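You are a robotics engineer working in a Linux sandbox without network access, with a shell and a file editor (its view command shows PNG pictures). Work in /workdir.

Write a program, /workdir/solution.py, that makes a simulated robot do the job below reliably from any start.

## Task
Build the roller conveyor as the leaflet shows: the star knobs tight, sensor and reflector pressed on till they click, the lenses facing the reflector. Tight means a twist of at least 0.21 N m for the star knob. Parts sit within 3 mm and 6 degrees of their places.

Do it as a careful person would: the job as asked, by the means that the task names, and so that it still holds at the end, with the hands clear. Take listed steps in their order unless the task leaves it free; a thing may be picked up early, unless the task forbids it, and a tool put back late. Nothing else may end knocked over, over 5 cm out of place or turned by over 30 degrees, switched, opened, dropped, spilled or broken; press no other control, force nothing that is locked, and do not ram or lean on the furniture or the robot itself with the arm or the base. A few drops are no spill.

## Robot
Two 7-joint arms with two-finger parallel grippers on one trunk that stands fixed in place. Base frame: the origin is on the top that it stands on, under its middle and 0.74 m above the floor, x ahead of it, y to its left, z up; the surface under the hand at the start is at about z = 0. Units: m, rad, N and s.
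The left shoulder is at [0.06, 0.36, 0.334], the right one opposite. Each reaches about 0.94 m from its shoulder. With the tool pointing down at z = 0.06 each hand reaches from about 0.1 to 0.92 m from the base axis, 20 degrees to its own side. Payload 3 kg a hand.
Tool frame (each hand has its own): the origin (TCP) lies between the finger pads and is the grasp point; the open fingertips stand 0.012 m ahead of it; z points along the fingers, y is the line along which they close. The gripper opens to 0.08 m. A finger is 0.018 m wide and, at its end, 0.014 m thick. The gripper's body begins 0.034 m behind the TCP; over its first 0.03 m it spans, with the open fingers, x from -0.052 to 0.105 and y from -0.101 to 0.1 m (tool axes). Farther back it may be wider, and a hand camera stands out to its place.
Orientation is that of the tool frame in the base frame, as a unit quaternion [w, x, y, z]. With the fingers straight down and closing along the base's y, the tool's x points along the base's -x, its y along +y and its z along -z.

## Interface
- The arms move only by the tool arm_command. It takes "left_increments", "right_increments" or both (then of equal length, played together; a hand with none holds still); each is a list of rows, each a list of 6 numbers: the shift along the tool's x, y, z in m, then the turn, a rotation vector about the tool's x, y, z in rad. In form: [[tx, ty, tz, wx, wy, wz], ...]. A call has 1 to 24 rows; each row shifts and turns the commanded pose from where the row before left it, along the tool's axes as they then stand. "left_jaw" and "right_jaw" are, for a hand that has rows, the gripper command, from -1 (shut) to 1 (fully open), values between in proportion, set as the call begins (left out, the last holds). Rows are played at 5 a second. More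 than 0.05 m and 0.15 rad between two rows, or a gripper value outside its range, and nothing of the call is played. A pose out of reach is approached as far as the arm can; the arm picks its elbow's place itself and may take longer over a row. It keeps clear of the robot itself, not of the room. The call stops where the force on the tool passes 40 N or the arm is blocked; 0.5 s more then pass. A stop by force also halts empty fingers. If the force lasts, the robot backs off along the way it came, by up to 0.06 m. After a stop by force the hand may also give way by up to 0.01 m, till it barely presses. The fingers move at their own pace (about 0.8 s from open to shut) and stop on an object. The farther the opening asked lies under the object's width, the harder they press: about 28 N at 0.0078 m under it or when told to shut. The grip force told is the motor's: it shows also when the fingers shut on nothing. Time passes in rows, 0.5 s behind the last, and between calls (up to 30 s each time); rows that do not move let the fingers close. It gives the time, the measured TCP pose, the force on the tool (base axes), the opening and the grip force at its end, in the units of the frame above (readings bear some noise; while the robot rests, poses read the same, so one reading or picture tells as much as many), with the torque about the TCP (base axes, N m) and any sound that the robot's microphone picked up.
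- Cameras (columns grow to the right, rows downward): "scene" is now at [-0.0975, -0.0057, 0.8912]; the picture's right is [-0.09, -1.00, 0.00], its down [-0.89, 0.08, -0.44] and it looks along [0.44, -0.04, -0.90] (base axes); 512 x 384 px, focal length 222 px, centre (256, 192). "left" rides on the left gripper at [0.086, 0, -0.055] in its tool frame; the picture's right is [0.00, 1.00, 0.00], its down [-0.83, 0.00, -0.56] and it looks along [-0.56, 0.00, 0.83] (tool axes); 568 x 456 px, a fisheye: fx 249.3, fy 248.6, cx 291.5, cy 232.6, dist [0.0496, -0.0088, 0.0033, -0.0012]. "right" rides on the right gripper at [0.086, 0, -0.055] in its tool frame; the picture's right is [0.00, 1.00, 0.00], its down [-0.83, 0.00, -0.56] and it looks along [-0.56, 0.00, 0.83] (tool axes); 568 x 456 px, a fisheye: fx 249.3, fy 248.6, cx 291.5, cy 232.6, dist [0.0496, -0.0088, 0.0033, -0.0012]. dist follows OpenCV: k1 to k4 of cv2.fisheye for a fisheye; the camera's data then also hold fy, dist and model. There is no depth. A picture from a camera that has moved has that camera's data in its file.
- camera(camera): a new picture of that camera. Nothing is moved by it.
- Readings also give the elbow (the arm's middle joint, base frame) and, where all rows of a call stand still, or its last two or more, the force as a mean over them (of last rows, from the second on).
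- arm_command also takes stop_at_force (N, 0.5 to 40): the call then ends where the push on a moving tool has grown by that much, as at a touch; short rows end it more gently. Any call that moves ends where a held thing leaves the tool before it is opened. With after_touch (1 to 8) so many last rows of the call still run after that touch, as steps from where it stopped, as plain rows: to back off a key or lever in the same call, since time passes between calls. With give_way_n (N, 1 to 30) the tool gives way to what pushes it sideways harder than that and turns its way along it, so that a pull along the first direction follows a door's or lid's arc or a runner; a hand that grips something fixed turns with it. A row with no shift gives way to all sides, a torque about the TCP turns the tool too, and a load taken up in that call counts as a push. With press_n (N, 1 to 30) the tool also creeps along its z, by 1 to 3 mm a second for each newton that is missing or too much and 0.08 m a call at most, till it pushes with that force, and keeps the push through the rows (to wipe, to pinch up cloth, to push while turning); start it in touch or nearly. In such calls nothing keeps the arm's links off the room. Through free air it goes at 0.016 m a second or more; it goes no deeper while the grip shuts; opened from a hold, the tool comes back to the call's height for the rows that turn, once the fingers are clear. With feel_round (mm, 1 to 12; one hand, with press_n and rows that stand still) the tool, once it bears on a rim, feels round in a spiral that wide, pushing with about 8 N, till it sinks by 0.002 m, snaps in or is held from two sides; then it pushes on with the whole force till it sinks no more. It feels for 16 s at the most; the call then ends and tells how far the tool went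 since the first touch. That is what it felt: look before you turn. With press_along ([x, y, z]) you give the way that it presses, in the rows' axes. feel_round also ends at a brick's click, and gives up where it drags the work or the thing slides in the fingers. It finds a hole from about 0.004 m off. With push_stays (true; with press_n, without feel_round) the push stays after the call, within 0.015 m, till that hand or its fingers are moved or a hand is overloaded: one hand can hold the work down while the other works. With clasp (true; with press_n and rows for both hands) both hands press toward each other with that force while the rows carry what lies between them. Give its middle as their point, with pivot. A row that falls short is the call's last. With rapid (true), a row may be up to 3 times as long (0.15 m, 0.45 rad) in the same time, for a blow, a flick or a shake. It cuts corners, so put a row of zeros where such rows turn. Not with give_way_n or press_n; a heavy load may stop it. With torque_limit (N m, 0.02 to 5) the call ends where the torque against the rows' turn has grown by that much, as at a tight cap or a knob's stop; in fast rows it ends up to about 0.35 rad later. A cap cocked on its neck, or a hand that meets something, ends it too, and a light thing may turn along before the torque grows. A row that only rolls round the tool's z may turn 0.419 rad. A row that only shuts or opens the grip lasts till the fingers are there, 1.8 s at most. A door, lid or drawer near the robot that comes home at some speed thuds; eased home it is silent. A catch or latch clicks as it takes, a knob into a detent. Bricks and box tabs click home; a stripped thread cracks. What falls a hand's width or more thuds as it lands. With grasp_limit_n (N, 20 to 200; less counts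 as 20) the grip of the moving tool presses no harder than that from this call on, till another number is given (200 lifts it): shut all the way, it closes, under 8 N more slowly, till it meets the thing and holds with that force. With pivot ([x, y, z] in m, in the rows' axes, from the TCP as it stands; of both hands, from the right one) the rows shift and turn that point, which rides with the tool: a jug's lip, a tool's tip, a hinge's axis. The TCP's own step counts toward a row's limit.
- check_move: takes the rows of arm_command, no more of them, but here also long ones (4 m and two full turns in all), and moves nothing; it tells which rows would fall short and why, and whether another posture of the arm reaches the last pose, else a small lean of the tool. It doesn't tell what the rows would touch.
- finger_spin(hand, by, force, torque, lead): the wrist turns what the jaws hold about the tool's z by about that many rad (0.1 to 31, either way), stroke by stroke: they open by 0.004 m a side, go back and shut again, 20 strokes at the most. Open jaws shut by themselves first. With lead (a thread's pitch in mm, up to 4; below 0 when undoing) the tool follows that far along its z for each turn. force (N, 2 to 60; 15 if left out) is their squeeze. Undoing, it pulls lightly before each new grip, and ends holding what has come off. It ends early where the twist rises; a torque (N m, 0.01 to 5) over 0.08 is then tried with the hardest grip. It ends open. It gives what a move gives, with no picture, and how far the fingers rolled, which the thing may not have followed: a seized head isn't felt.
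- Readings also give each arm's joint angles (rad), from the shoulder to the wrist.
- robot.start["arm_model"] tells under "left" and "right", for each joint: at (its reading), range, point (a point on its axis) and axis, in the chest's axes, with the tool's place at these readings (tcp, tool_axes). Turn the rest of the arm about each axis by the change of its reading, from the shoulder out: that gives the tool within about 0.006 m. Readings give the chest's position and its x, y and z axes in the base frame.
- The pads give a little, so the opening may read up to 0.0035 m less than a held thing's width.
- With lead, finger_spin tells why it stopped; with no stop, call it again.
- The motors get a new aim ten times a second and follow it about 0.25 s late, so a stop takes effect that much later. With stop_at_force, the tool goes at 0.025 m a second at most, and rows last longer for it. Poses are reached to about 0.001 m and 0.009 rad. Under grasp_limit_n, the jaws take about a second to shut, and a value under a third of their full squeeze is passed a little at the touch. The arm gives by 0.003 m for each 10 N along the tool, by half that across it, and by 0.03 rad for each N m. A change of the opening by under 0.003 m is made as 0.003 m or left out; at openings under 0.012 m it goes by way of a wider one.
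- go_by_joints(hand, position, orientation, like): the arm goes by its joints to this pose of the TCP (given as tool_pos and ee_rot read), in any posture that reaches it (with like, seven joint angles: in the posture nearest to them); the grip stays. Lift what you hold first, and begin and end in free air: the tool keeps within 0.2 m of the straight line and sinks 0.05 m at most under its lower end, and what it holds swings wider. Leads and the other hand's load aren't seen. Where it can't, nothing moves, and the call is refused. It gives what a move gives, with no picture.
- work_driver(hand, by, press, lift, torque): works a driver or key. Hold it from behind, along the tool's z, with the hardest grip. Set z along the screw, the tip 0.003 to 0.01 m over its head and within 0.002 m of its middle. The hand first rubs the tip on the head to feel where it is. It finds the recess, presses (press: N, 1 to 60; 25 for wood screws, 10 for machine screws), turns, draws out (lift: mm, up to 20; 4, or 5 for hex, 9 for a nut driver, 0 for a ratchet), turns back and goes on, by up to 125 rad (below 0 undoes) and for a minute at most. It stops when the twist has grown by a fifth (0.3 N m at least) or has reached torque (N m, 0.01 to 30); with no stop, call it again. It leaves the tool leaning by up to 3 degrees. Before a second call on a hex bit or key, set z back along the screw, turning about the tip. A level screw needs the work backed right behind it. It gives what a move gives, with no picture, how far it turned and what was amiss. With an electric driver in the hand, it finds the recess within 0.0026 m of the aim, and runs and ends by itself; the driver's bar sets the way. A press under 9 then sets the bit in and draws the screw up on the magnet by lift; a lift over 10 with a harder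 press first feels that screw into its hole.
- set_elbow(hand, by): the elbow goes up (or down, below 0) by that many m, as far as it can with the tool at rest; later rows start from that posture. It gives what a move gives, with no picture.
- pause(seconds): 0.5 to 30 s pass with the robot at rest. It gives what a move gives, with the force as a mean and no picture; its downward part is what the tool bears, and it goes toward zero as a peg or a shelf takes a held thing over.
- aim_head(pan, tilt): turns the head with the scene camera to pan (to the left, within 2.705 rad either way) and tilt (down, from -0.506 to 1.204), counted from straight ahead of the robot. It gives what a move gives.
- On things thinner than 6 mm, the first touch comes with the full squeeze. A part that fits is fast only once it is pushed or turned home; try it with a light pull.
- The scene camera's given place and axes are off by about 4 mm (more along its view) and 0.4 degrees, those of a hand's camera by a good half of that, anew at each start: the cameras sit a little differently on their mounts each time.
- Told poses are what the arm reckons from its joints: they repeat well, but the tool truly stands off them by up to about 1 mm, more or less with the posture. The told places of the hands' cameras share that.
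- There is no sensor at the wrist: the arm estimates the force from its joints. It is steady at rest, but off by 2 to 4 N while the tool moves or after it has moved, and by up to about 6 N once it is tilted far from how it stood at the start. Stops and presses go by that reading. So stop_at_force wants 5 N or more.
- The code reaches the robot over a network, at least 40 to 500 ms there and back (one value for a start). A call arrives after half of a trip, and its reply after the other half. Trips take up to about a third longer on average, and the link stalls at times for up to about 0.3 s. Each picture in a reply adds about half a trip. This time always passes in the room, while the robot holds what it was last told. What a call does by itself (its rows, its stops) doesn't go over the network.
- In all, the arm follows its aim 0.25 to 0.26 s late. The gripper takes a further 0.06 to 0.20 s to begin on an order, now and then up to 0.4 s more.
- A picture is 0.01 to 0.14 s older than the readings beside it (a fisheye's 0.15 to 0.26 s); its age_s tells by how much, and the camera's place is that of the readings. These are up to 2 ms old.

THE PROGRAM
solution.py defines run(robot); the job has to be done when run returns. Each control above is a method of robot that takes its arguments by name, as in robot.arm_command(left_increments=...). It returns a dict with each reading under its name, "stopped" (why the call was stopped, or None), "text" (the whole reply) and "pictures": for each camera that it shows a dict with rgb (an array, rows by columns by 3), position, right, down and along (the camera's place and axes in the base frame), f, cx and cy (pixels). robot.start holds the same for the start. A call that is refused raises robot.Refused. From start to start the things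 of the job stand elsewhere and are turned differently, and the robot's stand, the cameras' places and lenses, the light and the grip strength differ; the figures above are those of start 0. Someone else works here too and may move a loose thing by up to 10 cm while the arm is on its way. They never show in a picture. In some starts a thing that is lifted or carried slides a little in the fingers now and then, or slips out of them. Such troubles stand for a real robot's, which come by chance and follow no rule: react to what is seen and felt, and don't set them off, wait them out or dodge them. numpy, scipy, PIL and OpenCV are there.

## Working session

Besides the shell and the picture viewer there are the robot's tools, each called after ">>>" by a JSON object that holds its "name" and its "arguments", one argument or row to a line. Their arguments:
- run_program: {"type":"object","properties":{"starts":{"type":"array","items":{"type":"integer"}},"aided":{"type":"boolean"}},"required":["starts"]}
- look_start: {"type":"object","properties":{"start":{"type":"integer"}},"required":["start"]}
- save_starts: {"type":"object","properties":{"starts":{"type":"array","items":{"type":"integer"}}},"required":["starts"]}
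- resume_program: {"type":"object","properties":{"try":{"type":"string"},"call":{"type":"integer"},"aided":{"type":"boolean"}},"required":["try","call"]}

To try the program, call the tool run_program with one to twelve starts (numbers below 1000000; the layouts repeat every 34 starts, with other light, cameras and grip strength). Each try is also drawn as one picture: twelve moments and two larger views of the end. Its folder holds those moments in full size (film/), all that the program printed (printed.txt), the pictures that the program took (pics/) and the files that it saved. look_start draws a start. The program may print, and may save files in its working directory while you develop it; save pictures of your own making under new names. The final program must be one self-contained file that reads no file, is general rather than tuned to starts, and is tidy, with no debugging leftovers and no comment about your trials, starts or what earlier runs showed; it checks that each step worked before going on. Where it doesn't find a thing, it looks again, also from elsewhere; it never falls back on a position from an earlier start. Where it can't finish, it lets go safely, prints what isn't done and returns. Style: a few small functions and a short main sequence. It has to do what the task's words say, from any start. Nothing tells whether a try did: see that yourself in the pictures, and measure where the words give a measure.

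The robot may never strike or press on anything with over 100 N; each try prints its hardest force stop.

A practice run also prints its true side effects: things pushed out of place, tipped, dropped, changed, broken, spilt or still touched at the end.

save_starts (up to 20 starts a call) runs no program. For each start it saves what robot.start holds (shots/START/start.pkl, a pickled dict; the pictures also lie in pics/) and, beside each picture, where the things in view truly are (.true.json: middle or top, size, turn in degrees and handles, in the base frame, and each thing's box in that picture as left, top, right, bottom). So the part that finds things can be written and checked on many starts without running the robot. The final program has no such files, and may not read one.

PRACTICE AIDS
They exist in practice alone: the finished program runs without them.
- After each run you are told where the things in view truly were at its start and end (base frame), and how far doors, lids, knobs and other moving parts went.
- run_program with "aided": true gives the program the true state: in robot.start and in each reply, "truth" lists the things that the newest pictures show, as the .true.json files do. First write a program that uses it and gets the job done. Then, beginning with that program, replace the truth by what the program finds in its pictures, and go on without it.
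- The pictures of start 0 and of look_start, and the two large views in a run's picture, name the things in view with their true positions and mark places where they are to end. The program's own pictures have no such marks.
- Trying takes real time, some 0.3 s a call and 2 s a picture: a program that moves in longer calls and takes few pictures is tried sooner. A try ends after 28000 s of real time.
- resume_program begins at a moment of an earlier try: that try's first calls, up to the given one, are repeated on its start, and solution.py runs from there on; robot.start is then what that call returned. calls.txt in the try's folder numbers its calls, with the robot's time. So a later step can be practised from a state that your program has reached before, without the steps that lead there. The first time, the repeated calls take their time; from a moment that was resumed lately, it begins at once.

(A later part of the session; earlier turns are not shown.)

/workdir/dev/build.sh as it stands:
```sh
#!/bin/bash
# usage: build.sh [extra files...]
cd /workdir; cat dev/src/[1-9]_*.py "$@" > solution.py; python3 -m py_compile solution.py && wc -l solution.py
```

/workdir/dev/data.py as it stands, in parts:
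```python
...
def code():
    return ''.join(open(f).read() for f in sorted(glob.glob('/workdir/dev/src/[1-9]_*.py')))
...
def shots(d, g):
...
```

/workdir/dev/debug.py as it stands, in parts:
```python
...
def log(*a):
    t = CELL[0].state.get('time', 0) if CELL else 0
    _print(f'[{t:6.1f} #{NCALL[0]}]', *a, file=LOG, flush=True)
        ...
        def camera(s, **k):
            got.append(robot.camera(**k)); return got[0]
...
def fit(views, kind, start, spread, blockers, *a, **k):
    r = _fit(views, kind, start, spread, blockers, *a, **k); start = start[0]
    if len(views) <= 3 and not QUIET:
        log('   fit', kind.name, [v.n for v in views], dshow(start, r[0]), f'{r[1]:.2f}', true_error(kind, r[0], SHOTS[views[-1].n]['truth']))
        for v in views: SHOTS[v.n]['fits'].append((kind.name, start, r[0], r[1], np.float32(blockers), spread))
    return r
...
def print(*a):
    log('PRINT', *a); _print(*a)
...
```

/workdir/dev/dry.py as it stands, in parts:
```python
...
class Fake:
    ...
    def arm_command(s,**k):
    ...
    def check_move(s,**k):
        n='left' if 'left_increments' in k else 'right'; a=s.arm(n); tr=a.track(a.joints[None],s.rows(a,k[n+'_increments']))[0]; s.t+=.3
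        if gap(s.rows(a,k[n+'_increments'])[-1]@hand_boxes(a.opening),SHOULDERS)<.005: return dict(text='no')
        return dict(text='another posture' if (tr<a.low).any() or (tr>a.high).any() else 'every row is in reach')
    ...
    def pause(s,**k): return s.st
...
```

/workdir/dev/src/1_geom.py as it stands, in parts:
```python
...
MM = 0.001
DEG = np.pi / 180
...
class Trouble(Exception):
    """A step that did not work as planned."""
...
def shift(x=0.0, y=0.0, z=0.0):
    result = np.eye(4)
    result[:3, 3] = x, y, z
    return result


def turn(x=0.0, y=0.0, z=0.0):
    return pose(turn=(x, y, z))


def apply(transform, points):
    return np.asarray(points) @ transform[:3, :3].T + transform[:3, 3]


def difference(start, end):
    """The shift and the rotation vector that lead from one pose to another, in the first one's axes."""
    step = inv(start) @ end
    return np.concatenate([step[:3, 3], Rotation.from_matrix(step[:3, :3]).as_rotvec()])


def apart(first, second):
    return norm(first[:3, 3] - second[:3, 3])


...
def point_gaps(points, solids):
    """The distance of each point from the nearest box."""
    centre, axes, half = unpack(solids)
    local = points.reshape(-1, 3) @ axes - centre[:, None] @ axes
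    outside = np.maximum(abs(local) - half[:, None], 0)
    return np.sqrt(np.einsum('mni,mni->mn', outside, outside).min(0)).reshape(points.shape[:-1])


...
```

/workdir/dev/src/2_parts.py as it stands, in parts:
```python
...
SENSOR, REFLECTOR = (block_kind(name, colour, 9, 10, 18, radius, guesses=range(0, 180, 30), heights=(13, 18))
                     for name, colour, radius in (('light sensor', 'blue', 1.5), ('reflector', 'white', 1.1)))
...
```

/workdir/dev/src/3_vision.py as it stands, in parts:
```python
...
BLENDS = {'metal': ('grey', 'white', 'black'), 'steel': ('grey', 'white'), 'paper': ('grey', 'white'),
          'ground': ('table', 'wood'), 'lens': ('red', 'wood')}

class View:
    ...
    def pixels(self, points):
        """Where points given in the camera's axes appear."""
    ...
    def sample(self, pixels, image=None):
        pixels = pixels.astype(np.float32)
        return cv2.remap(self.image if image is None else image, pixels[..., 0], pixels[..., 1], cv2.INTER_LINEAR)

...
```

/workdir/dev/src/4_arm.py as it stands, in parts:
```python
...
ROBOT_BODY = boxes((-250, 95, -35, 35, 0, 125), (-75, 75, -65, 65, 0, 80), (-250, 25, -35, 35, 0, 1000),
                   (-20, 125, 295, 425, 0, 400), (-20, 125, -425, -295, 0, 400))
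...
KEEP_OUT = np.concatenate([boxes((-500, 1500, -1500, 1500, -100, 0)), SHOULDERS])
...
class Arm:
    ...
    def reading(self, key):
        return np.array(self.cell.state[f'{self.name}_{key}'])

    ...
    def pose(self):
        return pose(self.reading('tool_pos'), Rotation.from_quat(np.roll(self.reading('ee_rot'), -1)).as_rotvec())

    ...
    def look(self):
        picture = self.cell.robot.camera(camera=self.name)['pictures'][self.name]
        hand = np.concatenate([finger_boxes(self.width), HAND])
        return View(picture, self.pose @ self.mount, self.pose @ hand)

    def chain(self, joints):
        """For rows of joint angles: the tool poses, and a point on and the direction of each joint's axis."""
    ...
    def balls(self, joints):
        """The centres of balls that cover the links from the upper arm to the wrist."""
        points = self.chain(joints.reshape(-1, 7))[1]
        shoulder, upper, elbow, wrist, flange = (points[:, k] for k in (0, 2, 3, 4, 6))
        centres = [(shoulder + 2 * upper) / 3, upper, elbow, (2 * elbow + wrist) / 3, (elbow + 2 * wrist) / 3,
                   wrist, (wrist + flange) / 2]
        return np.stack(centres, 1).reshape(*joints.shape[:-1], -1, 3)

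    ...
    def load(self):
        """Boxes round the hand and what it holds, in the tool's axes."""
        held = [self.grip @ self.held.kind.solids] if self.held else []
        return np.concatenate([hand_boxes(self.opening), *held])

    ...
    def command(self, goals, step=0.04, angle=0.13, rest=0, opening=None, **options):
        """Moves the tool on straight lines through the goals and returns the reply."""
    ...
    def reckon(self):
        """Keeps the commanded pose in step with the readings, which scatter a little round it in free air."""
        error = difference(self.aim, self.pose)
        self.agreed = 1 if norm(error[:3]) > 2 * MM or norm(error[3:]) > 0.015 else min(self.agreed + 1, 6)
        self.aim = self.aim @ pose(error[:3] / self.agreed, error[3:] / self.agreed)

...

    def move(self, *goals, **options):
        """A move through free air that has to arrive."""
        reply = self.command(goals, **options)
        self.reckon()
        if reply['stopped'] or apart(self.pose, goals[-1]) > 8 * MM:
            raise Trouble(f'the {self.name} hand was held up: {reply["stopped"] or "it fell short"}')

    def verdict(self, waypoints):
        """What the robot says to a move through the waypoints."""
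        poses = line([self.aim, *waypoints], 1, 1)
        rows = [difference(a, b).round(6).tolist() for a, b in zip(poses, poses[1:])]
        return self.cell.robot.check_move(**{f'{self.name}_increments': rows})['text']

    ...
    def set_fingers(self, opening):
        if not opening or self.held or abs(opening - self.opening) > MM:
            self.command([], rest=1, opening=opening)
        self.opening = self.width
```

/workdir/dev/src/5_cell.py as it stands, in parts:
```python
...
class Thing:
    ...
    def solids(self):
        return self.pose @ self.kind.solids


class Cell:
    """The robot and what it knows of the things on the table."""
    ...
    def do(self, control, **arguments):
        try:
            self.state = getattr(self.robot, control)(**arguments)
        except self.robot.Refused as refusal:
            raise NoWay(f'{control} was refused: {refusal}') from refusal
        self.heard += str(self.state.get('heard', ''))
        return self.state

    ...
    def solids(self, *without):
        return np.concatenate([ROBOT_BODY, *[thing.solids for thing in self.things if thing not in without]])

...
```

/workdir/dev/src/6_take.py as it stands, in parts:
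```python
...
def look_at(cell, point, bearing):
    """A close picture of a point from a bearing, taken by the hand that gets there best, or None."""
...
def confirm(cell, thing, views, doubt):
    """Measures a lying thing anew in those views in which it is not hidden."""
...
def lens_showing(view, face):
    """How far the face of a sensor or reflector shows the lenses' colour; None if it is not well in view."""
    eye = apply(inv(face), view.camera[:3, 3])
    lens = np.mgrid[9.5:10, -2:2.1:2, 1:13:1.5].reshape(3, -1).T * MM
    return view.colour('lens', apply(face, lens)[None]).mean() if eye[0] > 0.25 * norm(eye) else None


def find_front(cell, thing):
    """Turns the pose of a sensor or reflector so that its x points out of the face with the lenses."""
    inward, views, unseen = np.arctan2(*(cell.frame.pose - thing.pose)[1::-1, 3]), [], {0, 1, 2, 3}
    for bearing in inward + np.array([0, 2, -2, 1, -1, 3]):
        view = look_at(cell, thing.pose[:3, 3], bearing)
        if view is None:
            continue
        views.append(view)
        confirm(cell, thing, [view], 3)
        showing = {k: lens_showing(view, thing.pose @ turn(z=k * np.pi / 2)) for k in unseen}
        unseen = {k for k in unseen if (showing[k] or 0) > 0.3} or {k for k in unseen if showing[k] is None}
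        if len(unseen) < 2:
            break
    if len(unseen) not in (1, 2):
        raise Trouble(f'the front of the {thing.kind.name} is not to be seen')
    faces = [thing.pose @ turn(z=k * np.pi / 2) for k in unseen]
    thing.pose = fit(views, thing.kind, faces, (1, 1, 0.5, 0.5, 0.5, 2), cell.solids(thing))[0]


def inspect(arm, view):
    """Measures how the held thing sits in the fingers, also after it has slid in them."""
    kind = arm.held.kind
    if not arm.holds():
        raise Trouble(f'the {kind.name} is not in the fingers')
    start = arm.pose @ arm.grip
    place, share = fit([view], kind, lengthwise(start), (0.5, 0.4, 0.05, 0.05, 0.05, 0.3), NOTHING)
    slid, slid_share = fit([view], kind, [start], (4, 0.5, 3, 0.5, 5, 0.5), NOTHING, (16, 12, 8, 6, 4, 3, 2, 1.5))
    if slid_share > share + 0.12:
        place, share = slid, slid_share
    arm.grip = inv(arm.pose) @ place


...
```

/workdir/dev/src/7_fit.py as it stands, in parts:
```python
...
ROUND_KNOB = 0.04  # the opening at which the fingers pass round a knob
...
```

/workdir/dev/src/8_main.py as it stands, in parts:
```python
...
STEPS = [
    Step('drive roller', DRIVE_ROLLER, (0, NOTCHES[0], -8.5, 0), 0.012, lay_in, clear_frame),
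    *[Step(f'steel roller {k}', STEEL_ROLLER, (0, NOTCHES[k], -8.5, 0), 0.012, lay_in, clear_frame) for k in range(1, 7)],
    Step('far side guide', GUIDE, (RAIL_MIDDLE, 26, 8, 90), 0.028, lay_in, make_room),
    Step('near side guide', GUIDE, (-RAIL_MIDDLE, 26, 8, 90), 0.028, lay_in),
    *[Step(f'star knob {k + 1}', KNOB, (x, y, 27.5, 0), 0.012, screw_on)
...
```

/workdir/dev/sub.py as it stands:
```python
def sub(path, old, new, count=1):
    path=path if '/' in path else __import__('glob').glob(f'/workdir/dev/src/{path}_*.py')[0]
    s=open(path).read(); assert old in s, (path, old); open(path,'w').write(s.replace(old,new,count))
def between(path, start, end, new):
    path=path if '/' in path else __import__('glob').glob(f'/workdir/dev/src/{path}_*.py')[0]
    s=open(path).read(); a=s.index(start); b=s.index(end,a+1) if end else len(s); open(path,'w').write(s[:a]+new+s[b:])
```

View /workdir/v/a.png

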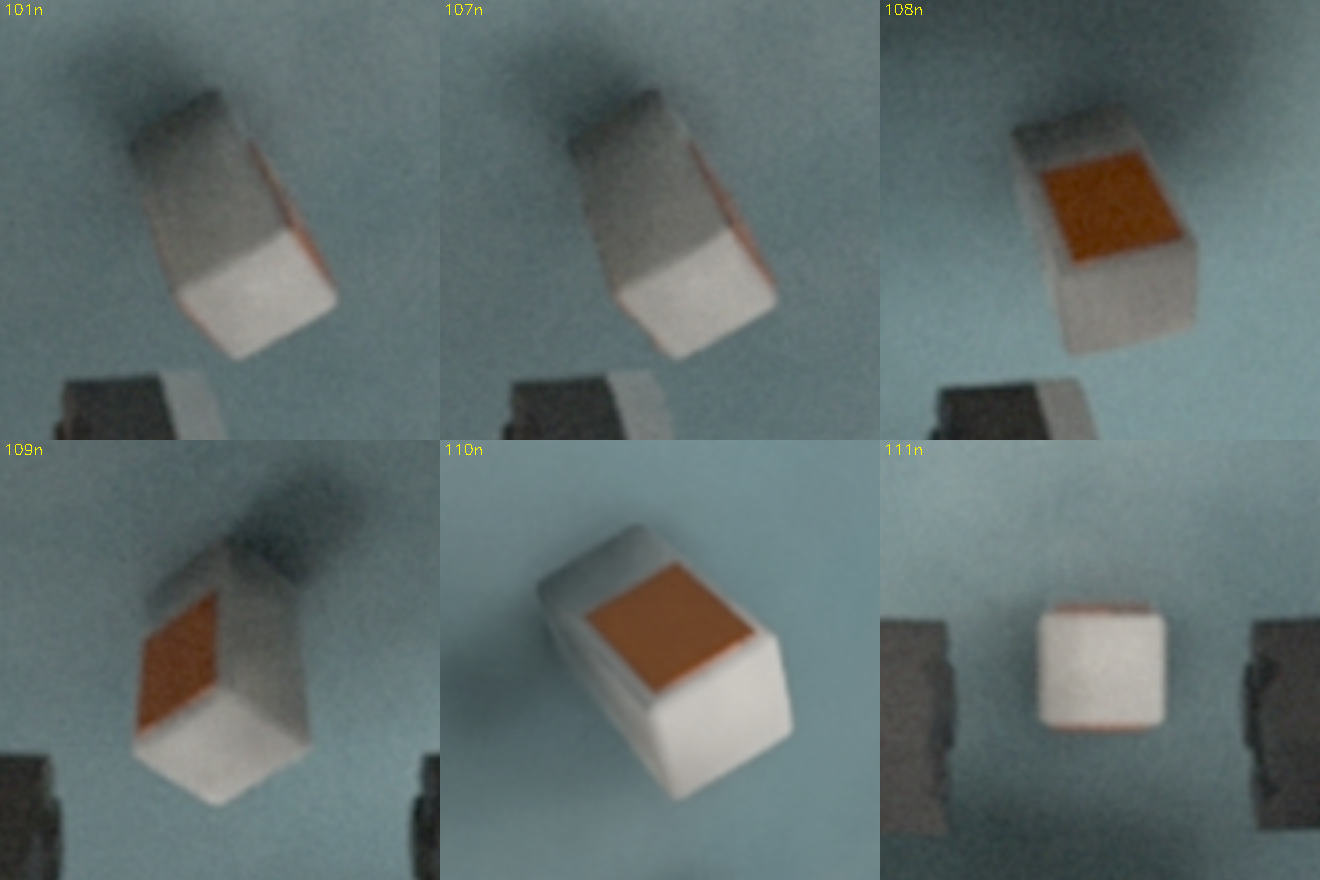

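```bash
cd /workdir && cat dev/data.py | head -40; cat > /tmp/a.py <<'E'
import sys; sys.path.insert(0,'/workdir/dev')
from data import *
exec(code())
import glob
for d in sorted(glob.glob('runs/02[13]_start*')):
    V,st=shots(d,globals())
    for v in V:
        for kind in (SENSOR,REFLECTOR):
            f=[f for f in v.fits if f[0]==kind.name]
            c=[t for t in v.truth or [] if t['name']==kind.name]
            if not f or not c or c[0]['centre'][2]>.02 or v.camera[2,3]>.2: continue
            t=c[0]; P=shift(*t['centre'])@turn(z=(t['yaw']+{SENSOR:-90,REFLECTOR:90}[kind])*DEG)
            out=[]
            for k in range(4):
                face=P@turn(z=k*np.pi/2); eye=apply(inv(face),v.camera[:3,3])
                if eye[0]>.25*norm(eye):
                    lens=np.mgrid[9.5:10,-2:2.1:2,1:13:1.5].reshape(3,-1).T*MM
                    px=v.pixels(apply(inv(v.camera),apply(face,lens)))
                    out.append(f"{k}:{lens_showing(v,face):.2f}{np.median(v.sample(px[None])[0],0).astype(int)}")
            if out: print(d[5:],v.n,kind.name[:5],*out)
E
python3 /tmp/a.py
```

```text
import pickle, glob, json, numpy as np
def survey(s):
    return pickle.load(open(glob.glob(f'/workdir/runs/00[67]_start{s}/log.pkl')[0],'rb'))
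def truth(s):
    T=[]
    for f in sorted(glob.glob(f'/workdir/shots/{s%34}/pics/*.true.json')):
        for t in json.load(open(f))['things']:
            if not any(u['name']==t['name'] and np.allclose(u['centre'],t['centre'],atol=2e-3) for u in T): T.append(t)
    return T
STARTS=[0,3,6,7,9,21,25,27]
def code():
    return ''.join(open(f).read() for f in sorted(glob.glob('/workdir/dev/src/[1-9]_*.py')))
def overlay(view, items, scale=2, crop=None):
    import cv2
    im=cv2.resize(np.ascontiguousarray(view.lens['rgb'][:,:,::-1]),None,fx=scale,fy=scale,interpolation=cv2.INTER_CUBIC)
    im=(255*(im/255.)**0.7).astype(np.uint8)
    for edges,world,blockers in items:
        pl=np.linalg.inv(view.camera)@world
        e=view.visible(edges,pl,blockers)
        for p in view.pixels(e[:,0]@pl[:3,:3].T+pl[:3,3]):
            q=((p+0.5)*scale-0.5).round().astype(int); im[q[1],q[0]]=(255,0,255)
            if scale>2: im[q[1]:q[1]+2,q[0]:q[0]+2]=(255,0,255)
    if crop is not None:
        c=view.pixels((np.linalg.inv(view.camera)@np.r_[crop[0],1])[:3]); r=crop[1]*scale
        im=cv2.getRectSubPix(im,(2*r,2*r),tuple(float(x) for x in np.round((c+0.5)*scale)+0.5))
    return im
def shots(d, g):
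    import cv2, os
    S=pickle.load(open(d+'/shots.pkl','rb')); st=pickle.load(open(d+'/state.pkl','rb')); V=[]
    files=sorted((f for f in glob.glob(d+'/pics/*.png') if not os.path.basename(f).startswith('000')),key=lambda f:int(os.path.basename(f).split('_')[0]))[-len(S):]
    for s,f in zip(S,files):
        p=s['pic']
        if 'rgb' in p: p['rgb']=cv2.imdecode(p['rgb'],1)
        else: p['rgb']=cv2.imread(f)[:,:,::-1].copy()
        v=g['View'](p,(s['tool'] if st['mounts'][0][0,3]>.05 else g['told_camera'](p))@st['mounts'][s['name']=='right'],s['tool']@np.concatenate([g['finger_boxes'](s['width']),g['HAND']]))
        v.fits=s['fits']; v.tool=s['tool']; v.truth=s.get('truth'); V.append(v)
    return V,stTraceback (most recent call last):
  File "/tmp/a.py", line 20, in <module>
    if out: print(d[5:],v.n,kind.name[:5],*out)
                        ^^^
AttributeError: 'View' object has no attribute 'n'
```

```bash
cd /workdir && sed -i 's/    for v in V:/    for n,v in enumerate(V):/; s/v\.n,/n,/' /tmp/a.py && python3 /tmp/a.py
```

```text
021_start16 49 light 3:0.00[13 34 73]
021_start16 50 light 0:0.85[51 15 20]
021_start16 51 light 0:1.00[55 16 24]
021_start16 52 light 0:0.86[51 12 22]
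021_start25 53 light 3:0.00[17 39 77]
021_start25 54 light 1:0.00[28 42 58] 2:0.00[10 21 43]
021_start25 55 light 0:0.52[36 16 29] 3:0.00[14 32 65]
021_start5 48 light 3:0.00[19 44 90]
021_start5 49 light 1:0.00[19 40 76] 2:0.00[17 31 58]
021_start5 50 light 0:0.97[69 28 34]
021_start5 51 light 0:1.00[79 28 30]
021_start9 52 light 3:0.00[13 29 58]
021_start9 53 light 0:0.87[62 18 21] 1:0.00[10 29 59]
023_start10 99 light 3:0.00[13 32 65]
023_start10 100 light 0:0.88[42 10 13] 1:0.00[16 35 70]
023_start10 101 light 0:0.90[50 12 19]
023_start10 102 light 0:0.81[52 10 11]
023_start23 100 light 2:0.00[14 30 58] 3:0.00[23 47 88]
023_start23 101 light 1:0.00[12 28 57] 2:0.00[28 37 53]
023_start23 102 light 2:0.00[13 26 50]
023_start23 103 light 2:0.00[17 29 53]
023_start27 97 light 3:0.00[15 33 68]
023_start27 98 light 1:0.00[11 25 52] 2:0.00[ 8  8 19]
023_start27 106 light 3:0.00[15 33 69]
023_start27 107 light 1:0.00[ 9 22 46] 2:0.00[ 6  6 17]
023_start27 115 light 3:0.00[14 33 68]
023_start27 116 light 1:0.00[ 9 22 46] 2:0.00[ 6  6 16]
023_start27 124 light 3:0.00[17 37 77]
023_start27 125 light 1:0.00[ 9 22 48] 2:0.00[ 6  7 17]
023_start31 93 light 3:0.00[ 8 20 46]
023_start31 94 light 0:0.79[49 16 24]
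023_start31 95 light 0:0.99[85 32 37]
023_start31 96 light 0:1.00[78 25 28]
023_start31 101 refle 3:0.00[60 63 57]
023_start31 107 refle 3:0.00[59 61 58]
023_start31 108 refle 0:0.00[58 23  3]
023_start31 109 refle 0:1.00[57 27 13] 3:0.00[55 57 52]
023_start31 110 refle 2:1.00[76 39 18] 3:0.00[79 83 80]
023_start7 113 light 3:0.00[15 35 67]
023_start7 119 light 3:0.00[17 36 72]
023_start7 120 light 1:0.00[20 33 58] 2:0.00[12 26 51]
023_start7 121 light 0:0.89[58 14 23] 3:0.00[23 43 84]
023_start7 128 refle 3:0.00[57 56 53]
023_start7 129 refle 0:0.93[79 36 14]
```

```bash
cd /workdir && for s in 10 23; do grep -n "fell short" -B9 runs/023_start$s/log.txt | head -12 | cut -c1-330; echo; done; grep -n "near the robot" -B6 runs/023_start7/log.txt | head -18 | cut -c1-300
```

```text
748-[ 970.9 #593]    fit light sensor [105] [-0.23 -0.02 -0.  ][-0.    0.   -0.02] 0.64 ERR [-0.1  0.3 -0.3] yaw 0.1 tilt 0.1/1
749-[ 970.9 #593]    fit light sensor [105] [-0.34 -0.02  0.32][-0.19 -1.77  0.03] 0.72 ERR [-0.2  0.3  0. ] yaw 0.1 tilt 1.7/1
750-[ 970.9 #593]    fit frame [105] [ 0.21 -0.15 -0.3 ][0.05 0.02 0.01] 0.65 
751-[ 972.8 #594] arm_command left 9 {'stop_at_force': 8} [ 482.  -104.9  106.6] F [ 0.7  0.5 -0.4] T -0.19 w 0.0194 stopped in row 6 (left hand): the force on the tool changed by as much as was asked 
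752-[ 978.3 #595] arm_command left 2 {'press_n': 8, 'press_along': [0.00139642790663778, -0.000600392292263938, 0.999998844758431], 'feel_round': 2.5} [ 480.6 -104.4   97. ] F [ 0.9 -0.2 -0.2] T 0.0 w 0.0194 stopped in row 2 (left hand): it sank and bears again, or is held from two sides; the commanded pose is now the measured o
753-[ 980.9 #596] arm_command left 10 {'press_n': 15, 'press_along': [0.017990398854501165, 0.004035640827966308, 0.9998300151286535]} [ 481.1 -104.5   96.6] F [-4.5  6.  15.9] T -0.04 w 0.0194  
754-[ 983.5 #597] arm_command left 10 {'press_n': 24, 'press_along': [0.017990398854501165, 0.004035640827966308, 0.9998300151286535]} [ 481.5 -104.1   95.2] F [-5.9  9.9 24.4] T -0.03 w 0.0194  {'heard': 'snap'}
755-[ 984.9 #598] arm_command left 1 {'left_jaw': -0.19999999999999996} [ 481.5 -103.9   95.1] F [ 0.7  0.2 -1.4] T -0.1 w 0.0324  
756-[ 986.1 #599] arm_command left 3 {} [ 481.  -104.7  133.5] F [ 0.2 -0.2 -2.1] T -0.17 w 0.0324  
757:[ 986.1 #599] PRINT light sensor: the left hand was held up: it fell short

729-[ 966.4 #568]    fit light sensor [106] [-0.37 -0.03 -0.  ][-0.01  0.    0.03] 0.58 ERR [ 0.5  0.4 -0.5] yaw 0.2 tilt 0.2/1
730-[ 966.4 #568]    fit light sensor [106] [-2.43  0.03  1.  ][-0.92  0.73  0.07] 0.71 ERR [-1.6  0.5  0.5] yaw 0.3 tilt 1.3/1
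731-[ 966.4 #568]    fit frame [106] [-0.7  -0.37  1.19][-0.04  0.09 -0.07] 0.78 
732-[ 967.9 #569] arm_command left 9 {'stop_at_force': 8} [ 480.6 -104.4  107.7] F [0.4 0.6 1.5] T -0.04 w 0.0192 stopped in row 4 (left hand): the force on the tool changed by as much as was asked 
733-[ 971.6 #570] arm_command left 2 {'press_n': 8, 'press_along': [0.5092200437367325, -0.01334441503374893, 0.8605329009655392], 'feel_round': 2.5} [ 481.4 -103.4   96.8] F [-0.2  0.   0.7] T 0.12 w 0.0192 stopped in row 2 (left hand): it sank and bears again, or is held from two sides; the commanded pose is now the measured o
734-[ 974.2 #571] arm_command left 10 {'press_n': 15, 'press_along': [0.5001264566253777, -0.019971149895586602, 0.8657220573343343]} [ 482.  -103.6   96.7] F [-2.5  4.2 14.5] T 0.11 w 0.0192  
735-[ 976.7 #572] arm_command left 10 {'press_n': 24, 'press_along': [0.5001264566253777, -0.019971149895586602, 0.8657220573343343]} [ 481.8 -103.3   95.6] F [-7.3  7.3 23.5] T 0.18 w 0.0192  {'heard': 'snap'}
736-[ 978.1 #573] arm_command left 1 {'left_jaw': -0.19999999999999996} [ 481.8 -103.3   95.5] F [-0.2  0.   0.1] T 0.12 w 0.0322  
737-[ 979.3 #574] arm_command left 3 {} [ 481.3 -103.4  136.4] F [-0.1  0.6 -0.3] T -0.07 w 0.0322  
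738:[ 979.3 #574] PRINT light sensor: the left hand was held up: it fell short

196-[ 278.7 #150] go_by_joints right 0 {'hand': 'right'} [ 361.5 -719.7  380.2] F [ 1.6 -0.3  1. ] T 0.18 w 0.0312  {'stops so far': '1, the hardest at 40 N'}
197-[ 281.1 #152] arm_command right 2 {} [ 359.9 -720.4  379.9] F [2.  0.  0.2] T 0.11 w 0.0312  {'stops so far': '1, the hardest at 40 N'}
198-[ 286.1 #153] go_by_joints left 0 {'hand': 'left'} [373.5 247.  130.5] F [-1.3 -0.9 -2. ] T -0.12 w 0.0312  {'stops so far': '1, the hardest at 40 N'}
199-[ 288.5 #155] arm_command left 4 {} [369.4 353.8  85.8] F [ 0.1 -0.5 -1.5] T -0.04 w 0.0312  {'stops so far': '1, the hardest at 40 N'}
200-[ 288.5 #156] look left 39
201-[ 288.5 #156]    fit steel roller [39] [ 2.09  1.36 -0.37][-0.02  0.58  0.54] 0.75 ERR [ 0.7 -0.4 -0.4] yaw -0.1 tilt 0.6/0
202:[ 290.3 #157] arm_command left 2 {} [368.8 352.8  76.8] F [-1.7  0.3 -0.1] T -0.12 w 0.0312 stopped in row 1 (left hand): the arm was blocked (arm near the robot's body); the commanded pose is now the measured one {'stops so far': '2, the hardest at 40 N'}
203:[ 290.3 #157] PRINT steel roller 4: the left hand was held up: stopped in row 1 (left hand): the arm was blocked (arm near the robot's body); the commanded pose is now the measured one
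--
295-[ 409.4 #221] arm_command left 1 {'left_jaw': -0.22499999999999998} [360.1 720.  380. ] F [ 0.6 -2.7  0.1] T -0.13 w 0.0312  {'stops so far': '2, the hardest at 40 N'}
296-[ 411.3 #223] arm_command left 2 {} [360.1 720.1 380. ] F [ 0.6 -2.5  0.1] T -0.14 w 0.0312  {'stops so far': '2, the hardest at 40 N'}
297-[ 414.5 #224] go_by_joints left 0 {'hand': 'left'} [371.4 246.8 130. ] F [-1.6 -1.  -1. ] T -0.13 w 0.0312  {'stops so far': '2, the hardest at 40 N'}
298-[ 417.1 #226] arm_command left 4 {} [368.8 354.1  86.9] F [-2.2 -0.6  0.3] T -0.04 w 0.0312  {'stops so far': '2, the hardest at 40 N'}
299-[ 417.1 #227] look left 58
300-[ 417.1 #227]    fit steel roller [58] [ 0.68 -0.31  0.08][-0.05 -0.41 -0.32] 0.63 ERR [-0.  -0.6  0.1] yaw -0.3 tilt 0.4/0
301:[ 418.9 #228] arm_command left 2 {} [368.3 352.9  76.7] F [-0.5  0.   0.3] T -0.12 w 0.0312 stopped in row 1 (left hand): the arm was blocked (arm near the robot's body); the commanded pose is now the measured one {'stops so far': '3, the hardest at 40 N'}
302:[ 418.9 #228] PRINT steel roller 6: the left hand was held up: stopped in row 1 (left hand): the arm was blocked (arm near the robot's body); the commanded pose is now the measured one
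```

```bash
cd /workdir && grep -n "go_by_joints" runs/023_start7/calls.txt | head -3 | cut -c1-400; cat > /tmp/a.py <<'E'
import sys; sys.path.insert(0,'/workdir/dev')
from data import *
exec(code())
np.set_printoptions(precision=3,suppress=True,linewidth=200)
class R: start=pickle.load(open('/workdir/shots/7/start.pkl','rb'))
c=Cell(R); a=c.arms[0]
print(a.low,a.high); print(a.points)
q=np.array([1.7,-0.6,-2.1,2.8,-1.6,0.5,-0.2])
T,P,A=a.chain(q[None]); print(T[0]); print(P[0]); print(point_gaps(a.balls(q),np.concatenate([KEEP_OUT,ROBOT_BODY])))
E
python3 /tmp/a.py; sed -n '150,160p' runs/023_start7/calls.txt | cut -c1-300
```

```text
19:19 30.3 s go_by_joints
23:23 38.6 s go_by_joints
66:66 135.7 s go_by_joints
[-2.862 -1.728 -2.862  0.105 -2.862 -0.576 -3.648] [2.862 1.728 2.862 3.037 2.862 3.124 2.077]
[[ 0.06   0.36   0.334]
 [ 0.06   0.36   0.334]
 [-0.063  0.335  0.624]
 [ 0.011  0.35   0.657]
 [ 0.375  0.423  0.528]
 [ 0.375  0.423  0.528]
 [ 0.462  0.44   0.421]]
[[-0.263  0.965  0.024  0.366]
 [ 0.965  0.263  0.002  0.359]
 [-0.004  0.024 -1.     0.031]
 [ 0.     0.     0.     1.   ]]
[[0.06  0.36  0.334]
 [0.06  0.36  0.334]
 [0.083 0.537 0.595]
 [0.158 0.562 0.571]
 [0.321 0.437 0.237]
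 [0.321 0.437 0.237]
 [0.363 0.358 0.131]]
[0.12  0.225 0.222 0.142 0.143 0.177 0.184]
150 278.7 s go_by_joints
151 279.0 s check_move
152 281.1 s arm_command
153 286.1 s go_by_joints
154 286.4 s check_move
155 288.5 s arm_command
156 288.8 s camera
157 290.3 s arm_command
158 291.6 s arm_command
159 293.2 s arm_command
160 296.0 s go_by_joints
```

```bash
cd /workdir && cat > solution.py <<'E'
import numpy as np
def run(robot):
    s=robot.start
    print(s['left_joint angles'], s['left_elbow'], s['left_tool_pos'], s['left_ee_rot'])
    rows=[[0,0,.03,0,0,0]]
    print(robot.check_move(left_increments=rows)['text'][:300])
    for k in range(6):
        r=robot.arm_command(left_increments=[[0,0,.005,0,0,0]])
        print(r['left_joint angles'], r['left_tool_pos'], r['stopped'])
        if r['stopped']: print(r['text'][:700]); break
    r=robot.pause(seconds=1); print(r['text'][:900])
E
```

```text
(no output)
```

>>> {"name": "resume_program", "arguments": {
  "try": "023_start7",
  "call": 155,
  "aided": true
}}

```text
start 7: the program ran to its end; ended at 297 s after 8 calls; force stops 1, the hardest at 40 N; side effects: none; picture: runs/024_start7/film.png
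truly, at the start (base frame, m): drive roller middle [0.413, 0.367, 0.02], turned -74.0 degrees; steel roller middle [0.369, 0.354, 0.02], turned -74.0 degrees; steel roller middle [0.458, 0.38, 0.02], turned -74.0 degrees; steel roller middle [0.502, 0.392, 0.02], turned -74.0 degrees; steel roller middle [0.435, -0.223, 0.02], turned -108.0 degrees; steel roller middle [0.478, -0.237, 0.02], turned -108.0 degrees; steel roller middle [0.522, -0.251, 0.02], turned -108.0 degrees; side guide middle [0.16, 0.057, 0.008], turned -73.0 degrees; side guide middle [0.25, 0.077, 0.008], turned -93.0 degrees; end stop middle [0.233, -0.234, 0.023], turned -6.0 degrees; star knob middle [0.243, 0.349, 0.012], turned -98.0 degrees; star knob middle [0.31, -0.165, 0.012], turned -102.0 degrees; star knob middle [0.367, 0.149, 0.012], turned -92.0 degrees; star knob middle [0.176, -0.203, 0.012], turned -120.0 degrees; light sensor middle [0.284, -0.31, 0.018], turned -111.0 degrees; reflector middle [0.275, 0.283, 0.018], turned -53.0 degrees
truly, at the end (base frame, m): drive roller middle [0.407, 0.213, 0.052], turned -180.0 degrees; steel roller middle [0.368, 0.354, 0.02], turned -74.0 degrees; steel roller middle [0.408, 0.165, 0.052], turned -180.0 degrees; steel roller middle [0.408, 0.117, 0.052], turned -180.0 degrees; steel roller middle [0.434, -0.223, 0.02], turned -108.0 degrees; steel roller middle [0.478, -0.237, 0.02], turned -108.0 degrees; steel roller middle [0.407, 0.069, 0.052], turned -180.0 degrees; side guide middle [0.16, 0.057, 0.008], turned -73.0 degrees; side guide middle [0.25, 0.077, 0.008], turned -93.0 degrees; end stop middle [0.233, -0.234, 0.023], turned -6.0 degrees; star knob middle [0.243, 0.349, 0.012], turned -98.0 degrees; star knob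 middle [0.31, -0.165, 0.012], turned -102.0 degrees; star knob middle [0.589, 0.452, 0.012], turned 79.0 degrees; star knob middle [0.176, -0.203, 0.012], turned -120.0 degrees; light sensor middle [0.284, -0.31, 0.018], turned -111.0 degrees; reflector middle [0.275, 0.283, 0.018], turned -53.0 degrees
[-1.843, 0.19, 1.648, 2.95, -0.754, 0.283, -0.764] [0.1251, 0.434, 0.646] [0.3696, 0.3537, 0.0858] [-0.002, 0.606, 0.795, 0.0]
every row is in reach
[-1.717, 0.152, 1.539, 2.951, -0.702, 0.244, -0.794] [0.3698, 0.3527, 0.0804] None
[-1.545, 0.11, 1.395, 2.958, -0.597, 0.199, -0.866] [0.3701, 0.3535, 0.0758] None
[-1.286, 0.096, 1.147, 2.958, -0.559, 0.171, -0.892] [0.3701, 0.3528, 0.071] None
[-1.086, 0.115, 0.923, 2.946, -0.651, 0.159, -0.822] [0.3698, 0.353, 0.0657] None
[-0.993, 0.147, 0.803, 2.927, -0.771, 0.157, -0.733] [0.3702, 0.3529, 0.0608] None
[-0.932, 0.173, 0.723, 2.911, -0.86, 0.155, -0.665] [0.3702, 0.3529, 0.0563] None
time: 296.9
left_tool_pos: [0.3702, 0.353, 0.0563]
left_ee_rot: [-0.001, 0.606, 0.795, 0.001]
left_force: [-1.9, 1.1, 0.3]
left_mean force: [-1.96, 1.08, 0.32]
left_ft_torque: [-0.31, -0.21, 0.0]
left_width: 0.0312
left_finger_force: 0.0
left_joint angles: [-0.932, 0.173, 0.723, 2.911, -0.859, 0.155, -0.667]
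left_elbow: [0.1731, 0.4201, 0.6349]
right_tool_pos: [0.36, -0.7202, 0.3799]
right_ee_rot: [0.0, 0.344, 0.939, -0.001]
right_force: [2.7, -0.2, 0.6]
right_mean force: [2.67, -0.13, 0.55]
right_ft_torque: [0.01, 0.52, 0.14]
right_width: 0.0312
right_finger_force: 0.1
right_joint angles: [-0.447, -0.295, -0.393, 2.241, -0.124, 1.176, -0.073]
right_elbow: [0.0291, -0.38, 0.6591]
chest position: [-0.0002, -0.0001, 0.3341]
chest axes: [[1.0, 0.0, 0.0], [0.0, 1.0, 0.0], [0.0, 0.0, 1.0]]
head pan, tilt: [0.017, 1.131]
stops so far: 1, the hardest at 40 N
```

```bash
cd /workdir
PYTHONPATH=dev python3 - <<'E'
from sub import *
between('4','    def move(self, *goals','    def verdict','''    def move(self, *goals, **options):
        """A move through free air that has to arrive; if it ends a little short without a touch, the rest is done slowly."""
        stopped = self.command(goals, **options)['stopped'] or ''
        self.reckon()
        if 'force' not in stopped and 4 * MM < apart(self.pose, goals[-1]) < 0.05:
            stopped = self.command(goals[-1:], step=0.005, stop_at_force=12)['stopped']
            self.reckon()
        if stopped or apart(self.pose, goals[-1]) > 8 * MM:
            self.shunned.append(self.pose)
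            raise Trouble(f'the {self.name} hand was held up: {stopped or "it fell short"}')

''')
sub('3',"'lens': ('red', 'wood')","'lens': ('red', 'wood', 'yellow')")
between('6','def find_front','def inspect','''def find_front(cell, thing):
    """Turns the pose of the sensor so that its x points out of the lenses; the reflector has two such faces."""
    views, open_faces = [], set(range(4 if thing.kind is SENSOR else 2))
    for bearing in np.pi + np.array([0, 1, -1, 2, -2, 3]):
        view = look_at(cell, thing.pose[:3, 3], bearing)
        if view is None:
            continue
        views.append(view)
        confirm(cell, thing, [view], 3)
        for k in range(4):
            face, showing = k % (4 if thing.kind is SENSOR else 2), lens_showing(view, thing.pose @ turn(z=k * np.pi / 2))
            if showing is not None:
                open_faces = open_faces & {face} if showing > 0.3 else open_faces - {face}
        if len(open_faces) < 2:
            break
    if len(open_faces) not in (1, 2):
        raise Trouble(f'the front of the {thing.kind.name} is not to be seen')
    faces = [thing.pose @ turn(z=k * np.pi / 2) for k in open_faces]
    thing.pose = fit(views, thing.kind, faces, (1, 1, 0.5, 0.5, 0.5, 2), cell.solids(thing))[0]
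    if thing.kind is REFLECTOR and (inv(cell.frame.pose) @ thing.pose)[0, 0] < 0:
        thing.pose = thing.pose @ turn(z=np.pi)


''')
E
sed -n '/def find_front/,/^def inspect/p' dev/src/6_take.py | head -5; cat dev/sub.py
cat > /tmp/m.py <<'E'


STEPS[:] = [STEPS[k] for k in (8, 10, 12, 13, 14, 15)]
_co = carry_out
def carry_out(cell, step):
    log('STEP', step.name); _co(cell, step)
_screw = screw_on; NK = []
def kt(arm, look=False):
    tr = arm.cell.state.get('truth')
    if look: arm.look(); tr = SHOTS[-1]['truth']
    if isinstance(tr, dict): tr = tr.get('things', tr)
    c = [t for t in tr or [] if t['name'] == 'star knob' and norm(np.array(t['centre'][:2]) - arm.pose[:2, 3]) < .01]
    return c[0]['yaw'] if c else None
def exp_screw(cell, arm, target, depth):
    _screw(cell, arm, target, depth); NK.append(1); T = lambda: float(arm.reading('ft_torque')[2])
    log('EXP normal end yaw', kt(arm, True), 'T', T()); zero = arm.aim
    arm.set_fingers(0); log('EXP finger force', arm.reading('finger_force'))
    arm.command([zero @ turn(z=-1.0)], angle=.2, rest=2); log('EXP loosened', kt(arm), kt(arm, True), T())
    if len(NK) % 2:
        for k in range(1, 23):
            arm.command([zero @ turn(z=-1 + .1 * k)], rest=2); ts = [T()]
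            for _ in range(2): cell.do('pause', seconds=.5); ts.append(T())
            log('EXP', f'{-1 + .1 * k:.1f}', np.array(ts), f'roll {difference(zero, arm.pose)[5]:.2f}', 'w', arm.width, 'yaw', kt(arm, True), cell.heard); cell.heard = ''
        arm.set_fingers(ROUND_KNOB); log('EXP open', kt(arm, True), T()); arm.move(zero)
    else:
        for tq in (.21, .3, .45):
            r = cell.do('finger_spin', hand=arm.name, by=2, torque=tq, lead=1); arm.aim = arm.pose
            log('EXP spin', tq, kt(arm, True), r['stopped'], {k: v for k, v in r.items() if not k.startswith(('left', 'right', 'chest', 'head', 'text', 'truth', 'time', 'stop', 'pic'))})
        arm.set_fingers(ROUND_KNOB); arm.move(zero @ turn(z=.01))
for s in STEPS:
    if s.fasten is screw_on: s.fasten = exp_screw
E
dev/build.sh /tmp/m.py dev/debug.py
```

```text
def find_front(cell, thing):
    """Turns the pose of the sensor so that its x points out of the lenses; the reflector has two such faces."""
    views, open_faces = [], set(range(4 if thing.kind is SENSOR else 2))
    for bearing in np.pi + np.array([0, 1, -1, 2, -2, 3]):
        view = look_at(cell, thing.pose[:3, 3], bearing)
def sub(path, old, new, count=1):
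    path=path if '/' in path else __import__('glob').glob(f'/workdir/dev/src/{path}_*.py')[0]
    s=open(path).read(); assert old in s, (path, old); open(path,'w').write(s.replace(old,new,count))
def between(path, start, end, new):
    path=path if '/' in path else __import__('glob').glob(f'/workdir/dev/src/{path}_*.py')[0]
    s=open(path).read(); a=s.index(start); b=s.index(end,a+1) if end else len(s); open(path,'w').write(s[:a]+new+s[b:])
1645 solution.py
```

>>> {"name": "run_program", "arguments": {
  "starts": [27,30,10,23],
  "aided": true
}}

```text
start 27: the program ran to its end; ended at 876 s after 536 calls; force stops 0; side effects: none; picture: runs/025_start27/film.png
truly, at the start (base frame, m): drive roller middle [0.513, 0.295, 0.02], turned -96.0 degrees; steel roller middle [0.468, 0.3, 0.02], turned -96.0 degrees; steel roller middle [0.559, 0.29, 0.02], turned -96.0 degrees; steel roller middle [0.605, 0.285, 0.02], turned -96.0 degrees; steel roller middle [0.423, -0.402, 0.02], turned -91.0 degrees; steel roller middle [0.469, -0.402, 0.02], turned -91.0 degrees; steel roller middle [0.515, -0.403, 0.02], turned -91.0 degrees; side guide middle [0.204, -0.008, 0.008], turned -92.0 degrees; side guide middle [0.264, -0.057, 0.008], turned -89.0 degrees; end stop middle [0.228, -0.376, 0.023], turned 4.0 degrees; star knob middle [0.384, 0.251, 0.012], turned -112.0 degrees; star knob middle [0.358, -0.302, 0.012], turned -69.0 degrees; star knob middle [0.365, 0.155, 0.012], turned -113.0 degrees; star knob middle [0.203, -0.245, 0.012], turned -72.0 degrees; reflector middle [0.159, 0.172, 0.018], turned -98.0 degrees; leaflet middle [0.65, -0.084, 0.133], turned -96.0 degrees
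truly, at the end (base frame, m): drive roller middle [0.513, 0.295, 0.02], turned -96.0 degrees; steel roller middle [0.468, 0.3, 0.02], turned -96.0 degrees; steel roller middle [0.559, 0.29, 0.02], turned -96.0 degrees; steel roller middle [0.605, 0.285, 0.02], turned -96.0 degrees; steel roller middle [0.423, -0.402, 0.02], turned -91.0 degrees; steel roller middle [0.469, -0.402, 0.02], turned -91.0 degrees; steel roller middle [0.515, -0.403, 0.02], turned -91.0 degrees; side guide middle [0.331, -0.03, 0.068], turned -90.0 degrees; side guide middle [0.264, -0.057, 0.008], turned -89.0 degrees; end stop middle [0.407, -0.235, 0.059], turned 90.0 degrees; star knob middle [0.331, 0.089, 0.087], turned 94.0 degrees; star knob middle [0.358, -0.302, 0.012], turned -69.0 degrees; star knob middle [0.331, -0.151, 0.087], turned -153.0 degrees; star knob middle [0.203, -0.245, 0.012], turned -72.0 degrees; light sensor middle [0.483, -0.203, 0.078], turned -90.0 degrees; reflector middle [0.331, -0.203, 0.078], turned -90.0 degrees
end stop: the right arm finds no way to [ 0.41 -0.24  0.11]

start 30: the program ran to its end; ended at 790 s after 504 calls; force stops 0; side effects: none; picture: runs/025_start30/film.png
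truly, at the start (base frame, m): drive roller middle [0.417, 0.4, 0.02], turned -73.0 degrees; steel roller middle [0.373, 0.387, 0.02], turned -73.0 degrees; steel roller middle [0.461, 0.414, 0.02], turned -73.0 degrees; steel roller middle [0.505, 0.427, 0.02], turned -73.0 degrees; steel roller middle [0.419, -0.265, 0.02], turned -91.0 degrees; steel roller middle [0.465, -0.266, 0.02], turned -91.0 degrees; steel roller middle [0.511, -0.267, 0.02], turned -91.0 degrees; side guide middle [0.211, 0.15, 0.008], turned -86.0 degrees; side guide middle [0.274, 0.035, 0.008], turned -92.0 degrees; end stop middle [0.17, -0.189, 0.023], turned 1.0 degrees; star knob middle [0.157, 0.292, 0.012], turned -108.0 degrees; star knob middle [0.22, -0.103, 0.012], turned -67.0 degrees; star knob middle [0.347, 0.259, 0.012], turned -107.0 degrees; star knob middle [0.309, -0.293, 0.012], turned -61.0 degrees; light sensor middle [0.211, -0.218, 0.018], turned -97.0 degrees; reflector middle [0.223, 0.34, 0.018], turned -106.0 degrees
truly, at the end (base frame, m): steel roller middle [0.505, 0.427, 0.02], turned -73.0 degrees; steel roller middle [0.419, -0.265, 0.02], turned -91.0 degrees; steel roller middle [0.465, -0.266, 0.02], turned -91.0 degrees; steel roller middle [0.511, -0.267, 0.02], turned -91.0 degrees; side guide middle [0.33, 0.07, 0.068], turned -90.0 degrees; side guide middle [0.274, 0.035, 0.008], turned -92.0 degrees; end stop middle [0.407, -0.134, 0.059], turned 90.0 degrees; star knob middle [0.157, 0.292, 0.012], turned -108.0 degrees; star knob middle [0.331, 0.189, 0.087], turned -107.0 degrees; star knob middle [0.347, 0.259, 0.012], turned -107.0 degrees; star knob middle [0.331, -0.051, 0.087], turned -78.0 degrees; light sensor middle [0.483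, -0.103, 0.078], turned -90.0 degrees; reflector middle [0.331, -0.103, 0.078], turned -91.0 degrees; roller holder middle [0.465, -0.266, 0.011], turned -91.0 degrees; leaflet middle [0.673, 0.136, 0.133], turned -91.0 degrees
star knob 4: the star knob is no longer where it was
reflector: the reflector is no longer where it was

start 10: the program ran to its end; ended at 660 s after 430 calls; force stops 0; side effects: none; picture: runs/025_start10/film.png
truly, at the start (base frame, m): drive roller middle [0.466, 0.386, 0.02], turned -89.0 degrees; steel roller middle [0.42, 0.385, 0.02], turned -89.0 degrees; steel roller middle [0.512, 0.386, 0.02], turned -89.0 degrees; steel roller middle [0.558, 0.387, 0.02], turned -89.0 degrees; steel roller middle [0.378, -0.295, 0.02], turned -84.0 degrees; steel roller middle [0.423, -0.29, 0.02], turned -84.0 degrees; steel roller middle [0.469, -0.285, 0.02], turned -84.0 degrees; side guide middle [0.221, -0.003, 0.008], turned -91.0 degrees; side guide middle [0.283, 0.071, 0.008], turned -96.0 degrees; end stop middle [0.131, -0.13, 0.023], turned 15.0 degrees; star knob middle [0.187, 0.291, 0.012], turned -117.0 degrees; star knob middle [0.38, -0.165, 0.012], turned -108.0 degrees; star knob middle [0.363, 0.281, 0.012], turned -102.0 degrees; star knob middle [0.217, -0.202, 0.012], turned -67.0 degrees; light sensor middle [0.288, -0.284, 0.018], turned -113.0 degrees; reflector middle [0.252, 0.439, 0.018], turned -82.0 degrees
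truly, at the end (base frame, m): drive roller middle [0.466, 0.386, 0.02], turned -89.0 degrees; steel roller middle [0.42, 0.385, 0.02], turned -89.0 degrees; steel roller middle [0.512, 0.386, 0.02], turned -89.0 degrees; steel roller middle [0.558, 0.387, 0.02], turned -89.0 degrees; steel roller middle [0.378, -0.295, 0.02], turned -84.0 degrees; steel roller middle [0.423, -0.29, 0.02], turned -84.0 degrees; steel roller middle [0.469, -0.285, 0.02], turned -84.0 degrees; side guide middle [0.331, 0.07, 0.068], turned 90.0 degrees; side guide middle [0.283, 0.071, 0.008], turned -96.0 degrees; end stop middle [0.408, -0.135, 0.059], turned -90.0 degrees; star knob middle [0.187, 0.291, 0.012], turned -117.0 degrees; star knob middle [0.331, 0.189, 0.087], turned -161.0 degrees; star knob middle [0.331, -0.051, 0.087], turned 23.0 degrees; light sensor middle [0.483, -0.103, 0.078], turned -90.0 degrees; reflector middle [0.331, -0.103, 0.078], turned -90.0 degrees; roller holder middle [0.423, -0.29, 0.011], turned -84.0 degrees

start 23: the program ran to its end; ended at 631 s after 417 calls; force stops 0; side effects: none; picture: runs/025_start23/film.png
truly, at the start (base frame, m): drive roller middle [0.426, 0.396, 0.02], turned -93.0 degrees; steel roller middle [0.38, 0.399, 0.02], turned -93.0 degrees; steel roller middle [0.472, 0.394, 0.02], turned -93.0 degrees; steel roller middle [0.518, 0.391, 0.02], turned -93.0 degrees; steel roller middle [0.378, -0.308, 0.02], turned -60.0 degrees; steel roller middle [0.418, -0.285, 0.02], turned -60.0 degrees; steel roller middle [0.458, -0.262, 0.02], turned -60.0 degrees; side guide middle [0.199, 0.096, 0.008], turned -89.0 degrees; side guide middle [0.258, 0.069, 0.008], turned -83.0 degrees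; end stop middle [0.229, -0.196, 0.023], turned -17.0 degrees; star knob middle [0.29, 0.336, 0.012], turned -95.0 degrees; star knob middle [0.406, -0.039, 0.012], turned -108.0 degrees; star knob middle [0.336, 0.259, 0.012], turned -117.0 degrees; star knob middle [0.29, -0.238, 0.012], turned -100.0 degrees; light sensor middle [0.181, -0.298, 0.018], turned -84.0 degrees; reflector middle [0.307, 0.455, 0.018], turned -79.0 degrees
truly, at the end (base frame, m): drive roller middle [0.426, 0.396, 0.02], turned -93.0 degrees; steel roller middle [0.38, 0.399, 0.02], turned -93.0 degrees; steel roller middle [0.472, 0.394, 0.02], turned -93.0 degrees; steel roller middle [0.518, 0.391, 0.02], turned -93.0 degrees; steel roller middle [0.378, -0.308, 0.02], turned -60.0 degrees; steel roller middle [0.418, -0.285, 0.02], turned -60.0 degrees; steel roller middle [0.458, -0.262, 0.02], turned -60.0 degrees; side guide middle [0.332, 0.069, 0.068], turned -90.0 degrees; side guide middle [0.258, 0.069, 0.008], turned -83.0 degrees; end stop middle [0.407, -0.135, 0.059], turned 90.0 degrees; star knob middle [0.29, 0.336, 0.012], turned -95.0 degrees; star knob middle [0.331, 0.189, 0.087], turned 2.0 degrees; star knob middle [0.331, -0.051, 0.087], turned -156.0 degrees; light sensor middle [0.483, -0.103, 0.078], turned -90.0 degrees; reflector middle [0.331, -0.103, 0.078], turned -90.0 degrees; roller holder middle [0.418, -0.285, 0.011], turned -60.0 degrees
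```

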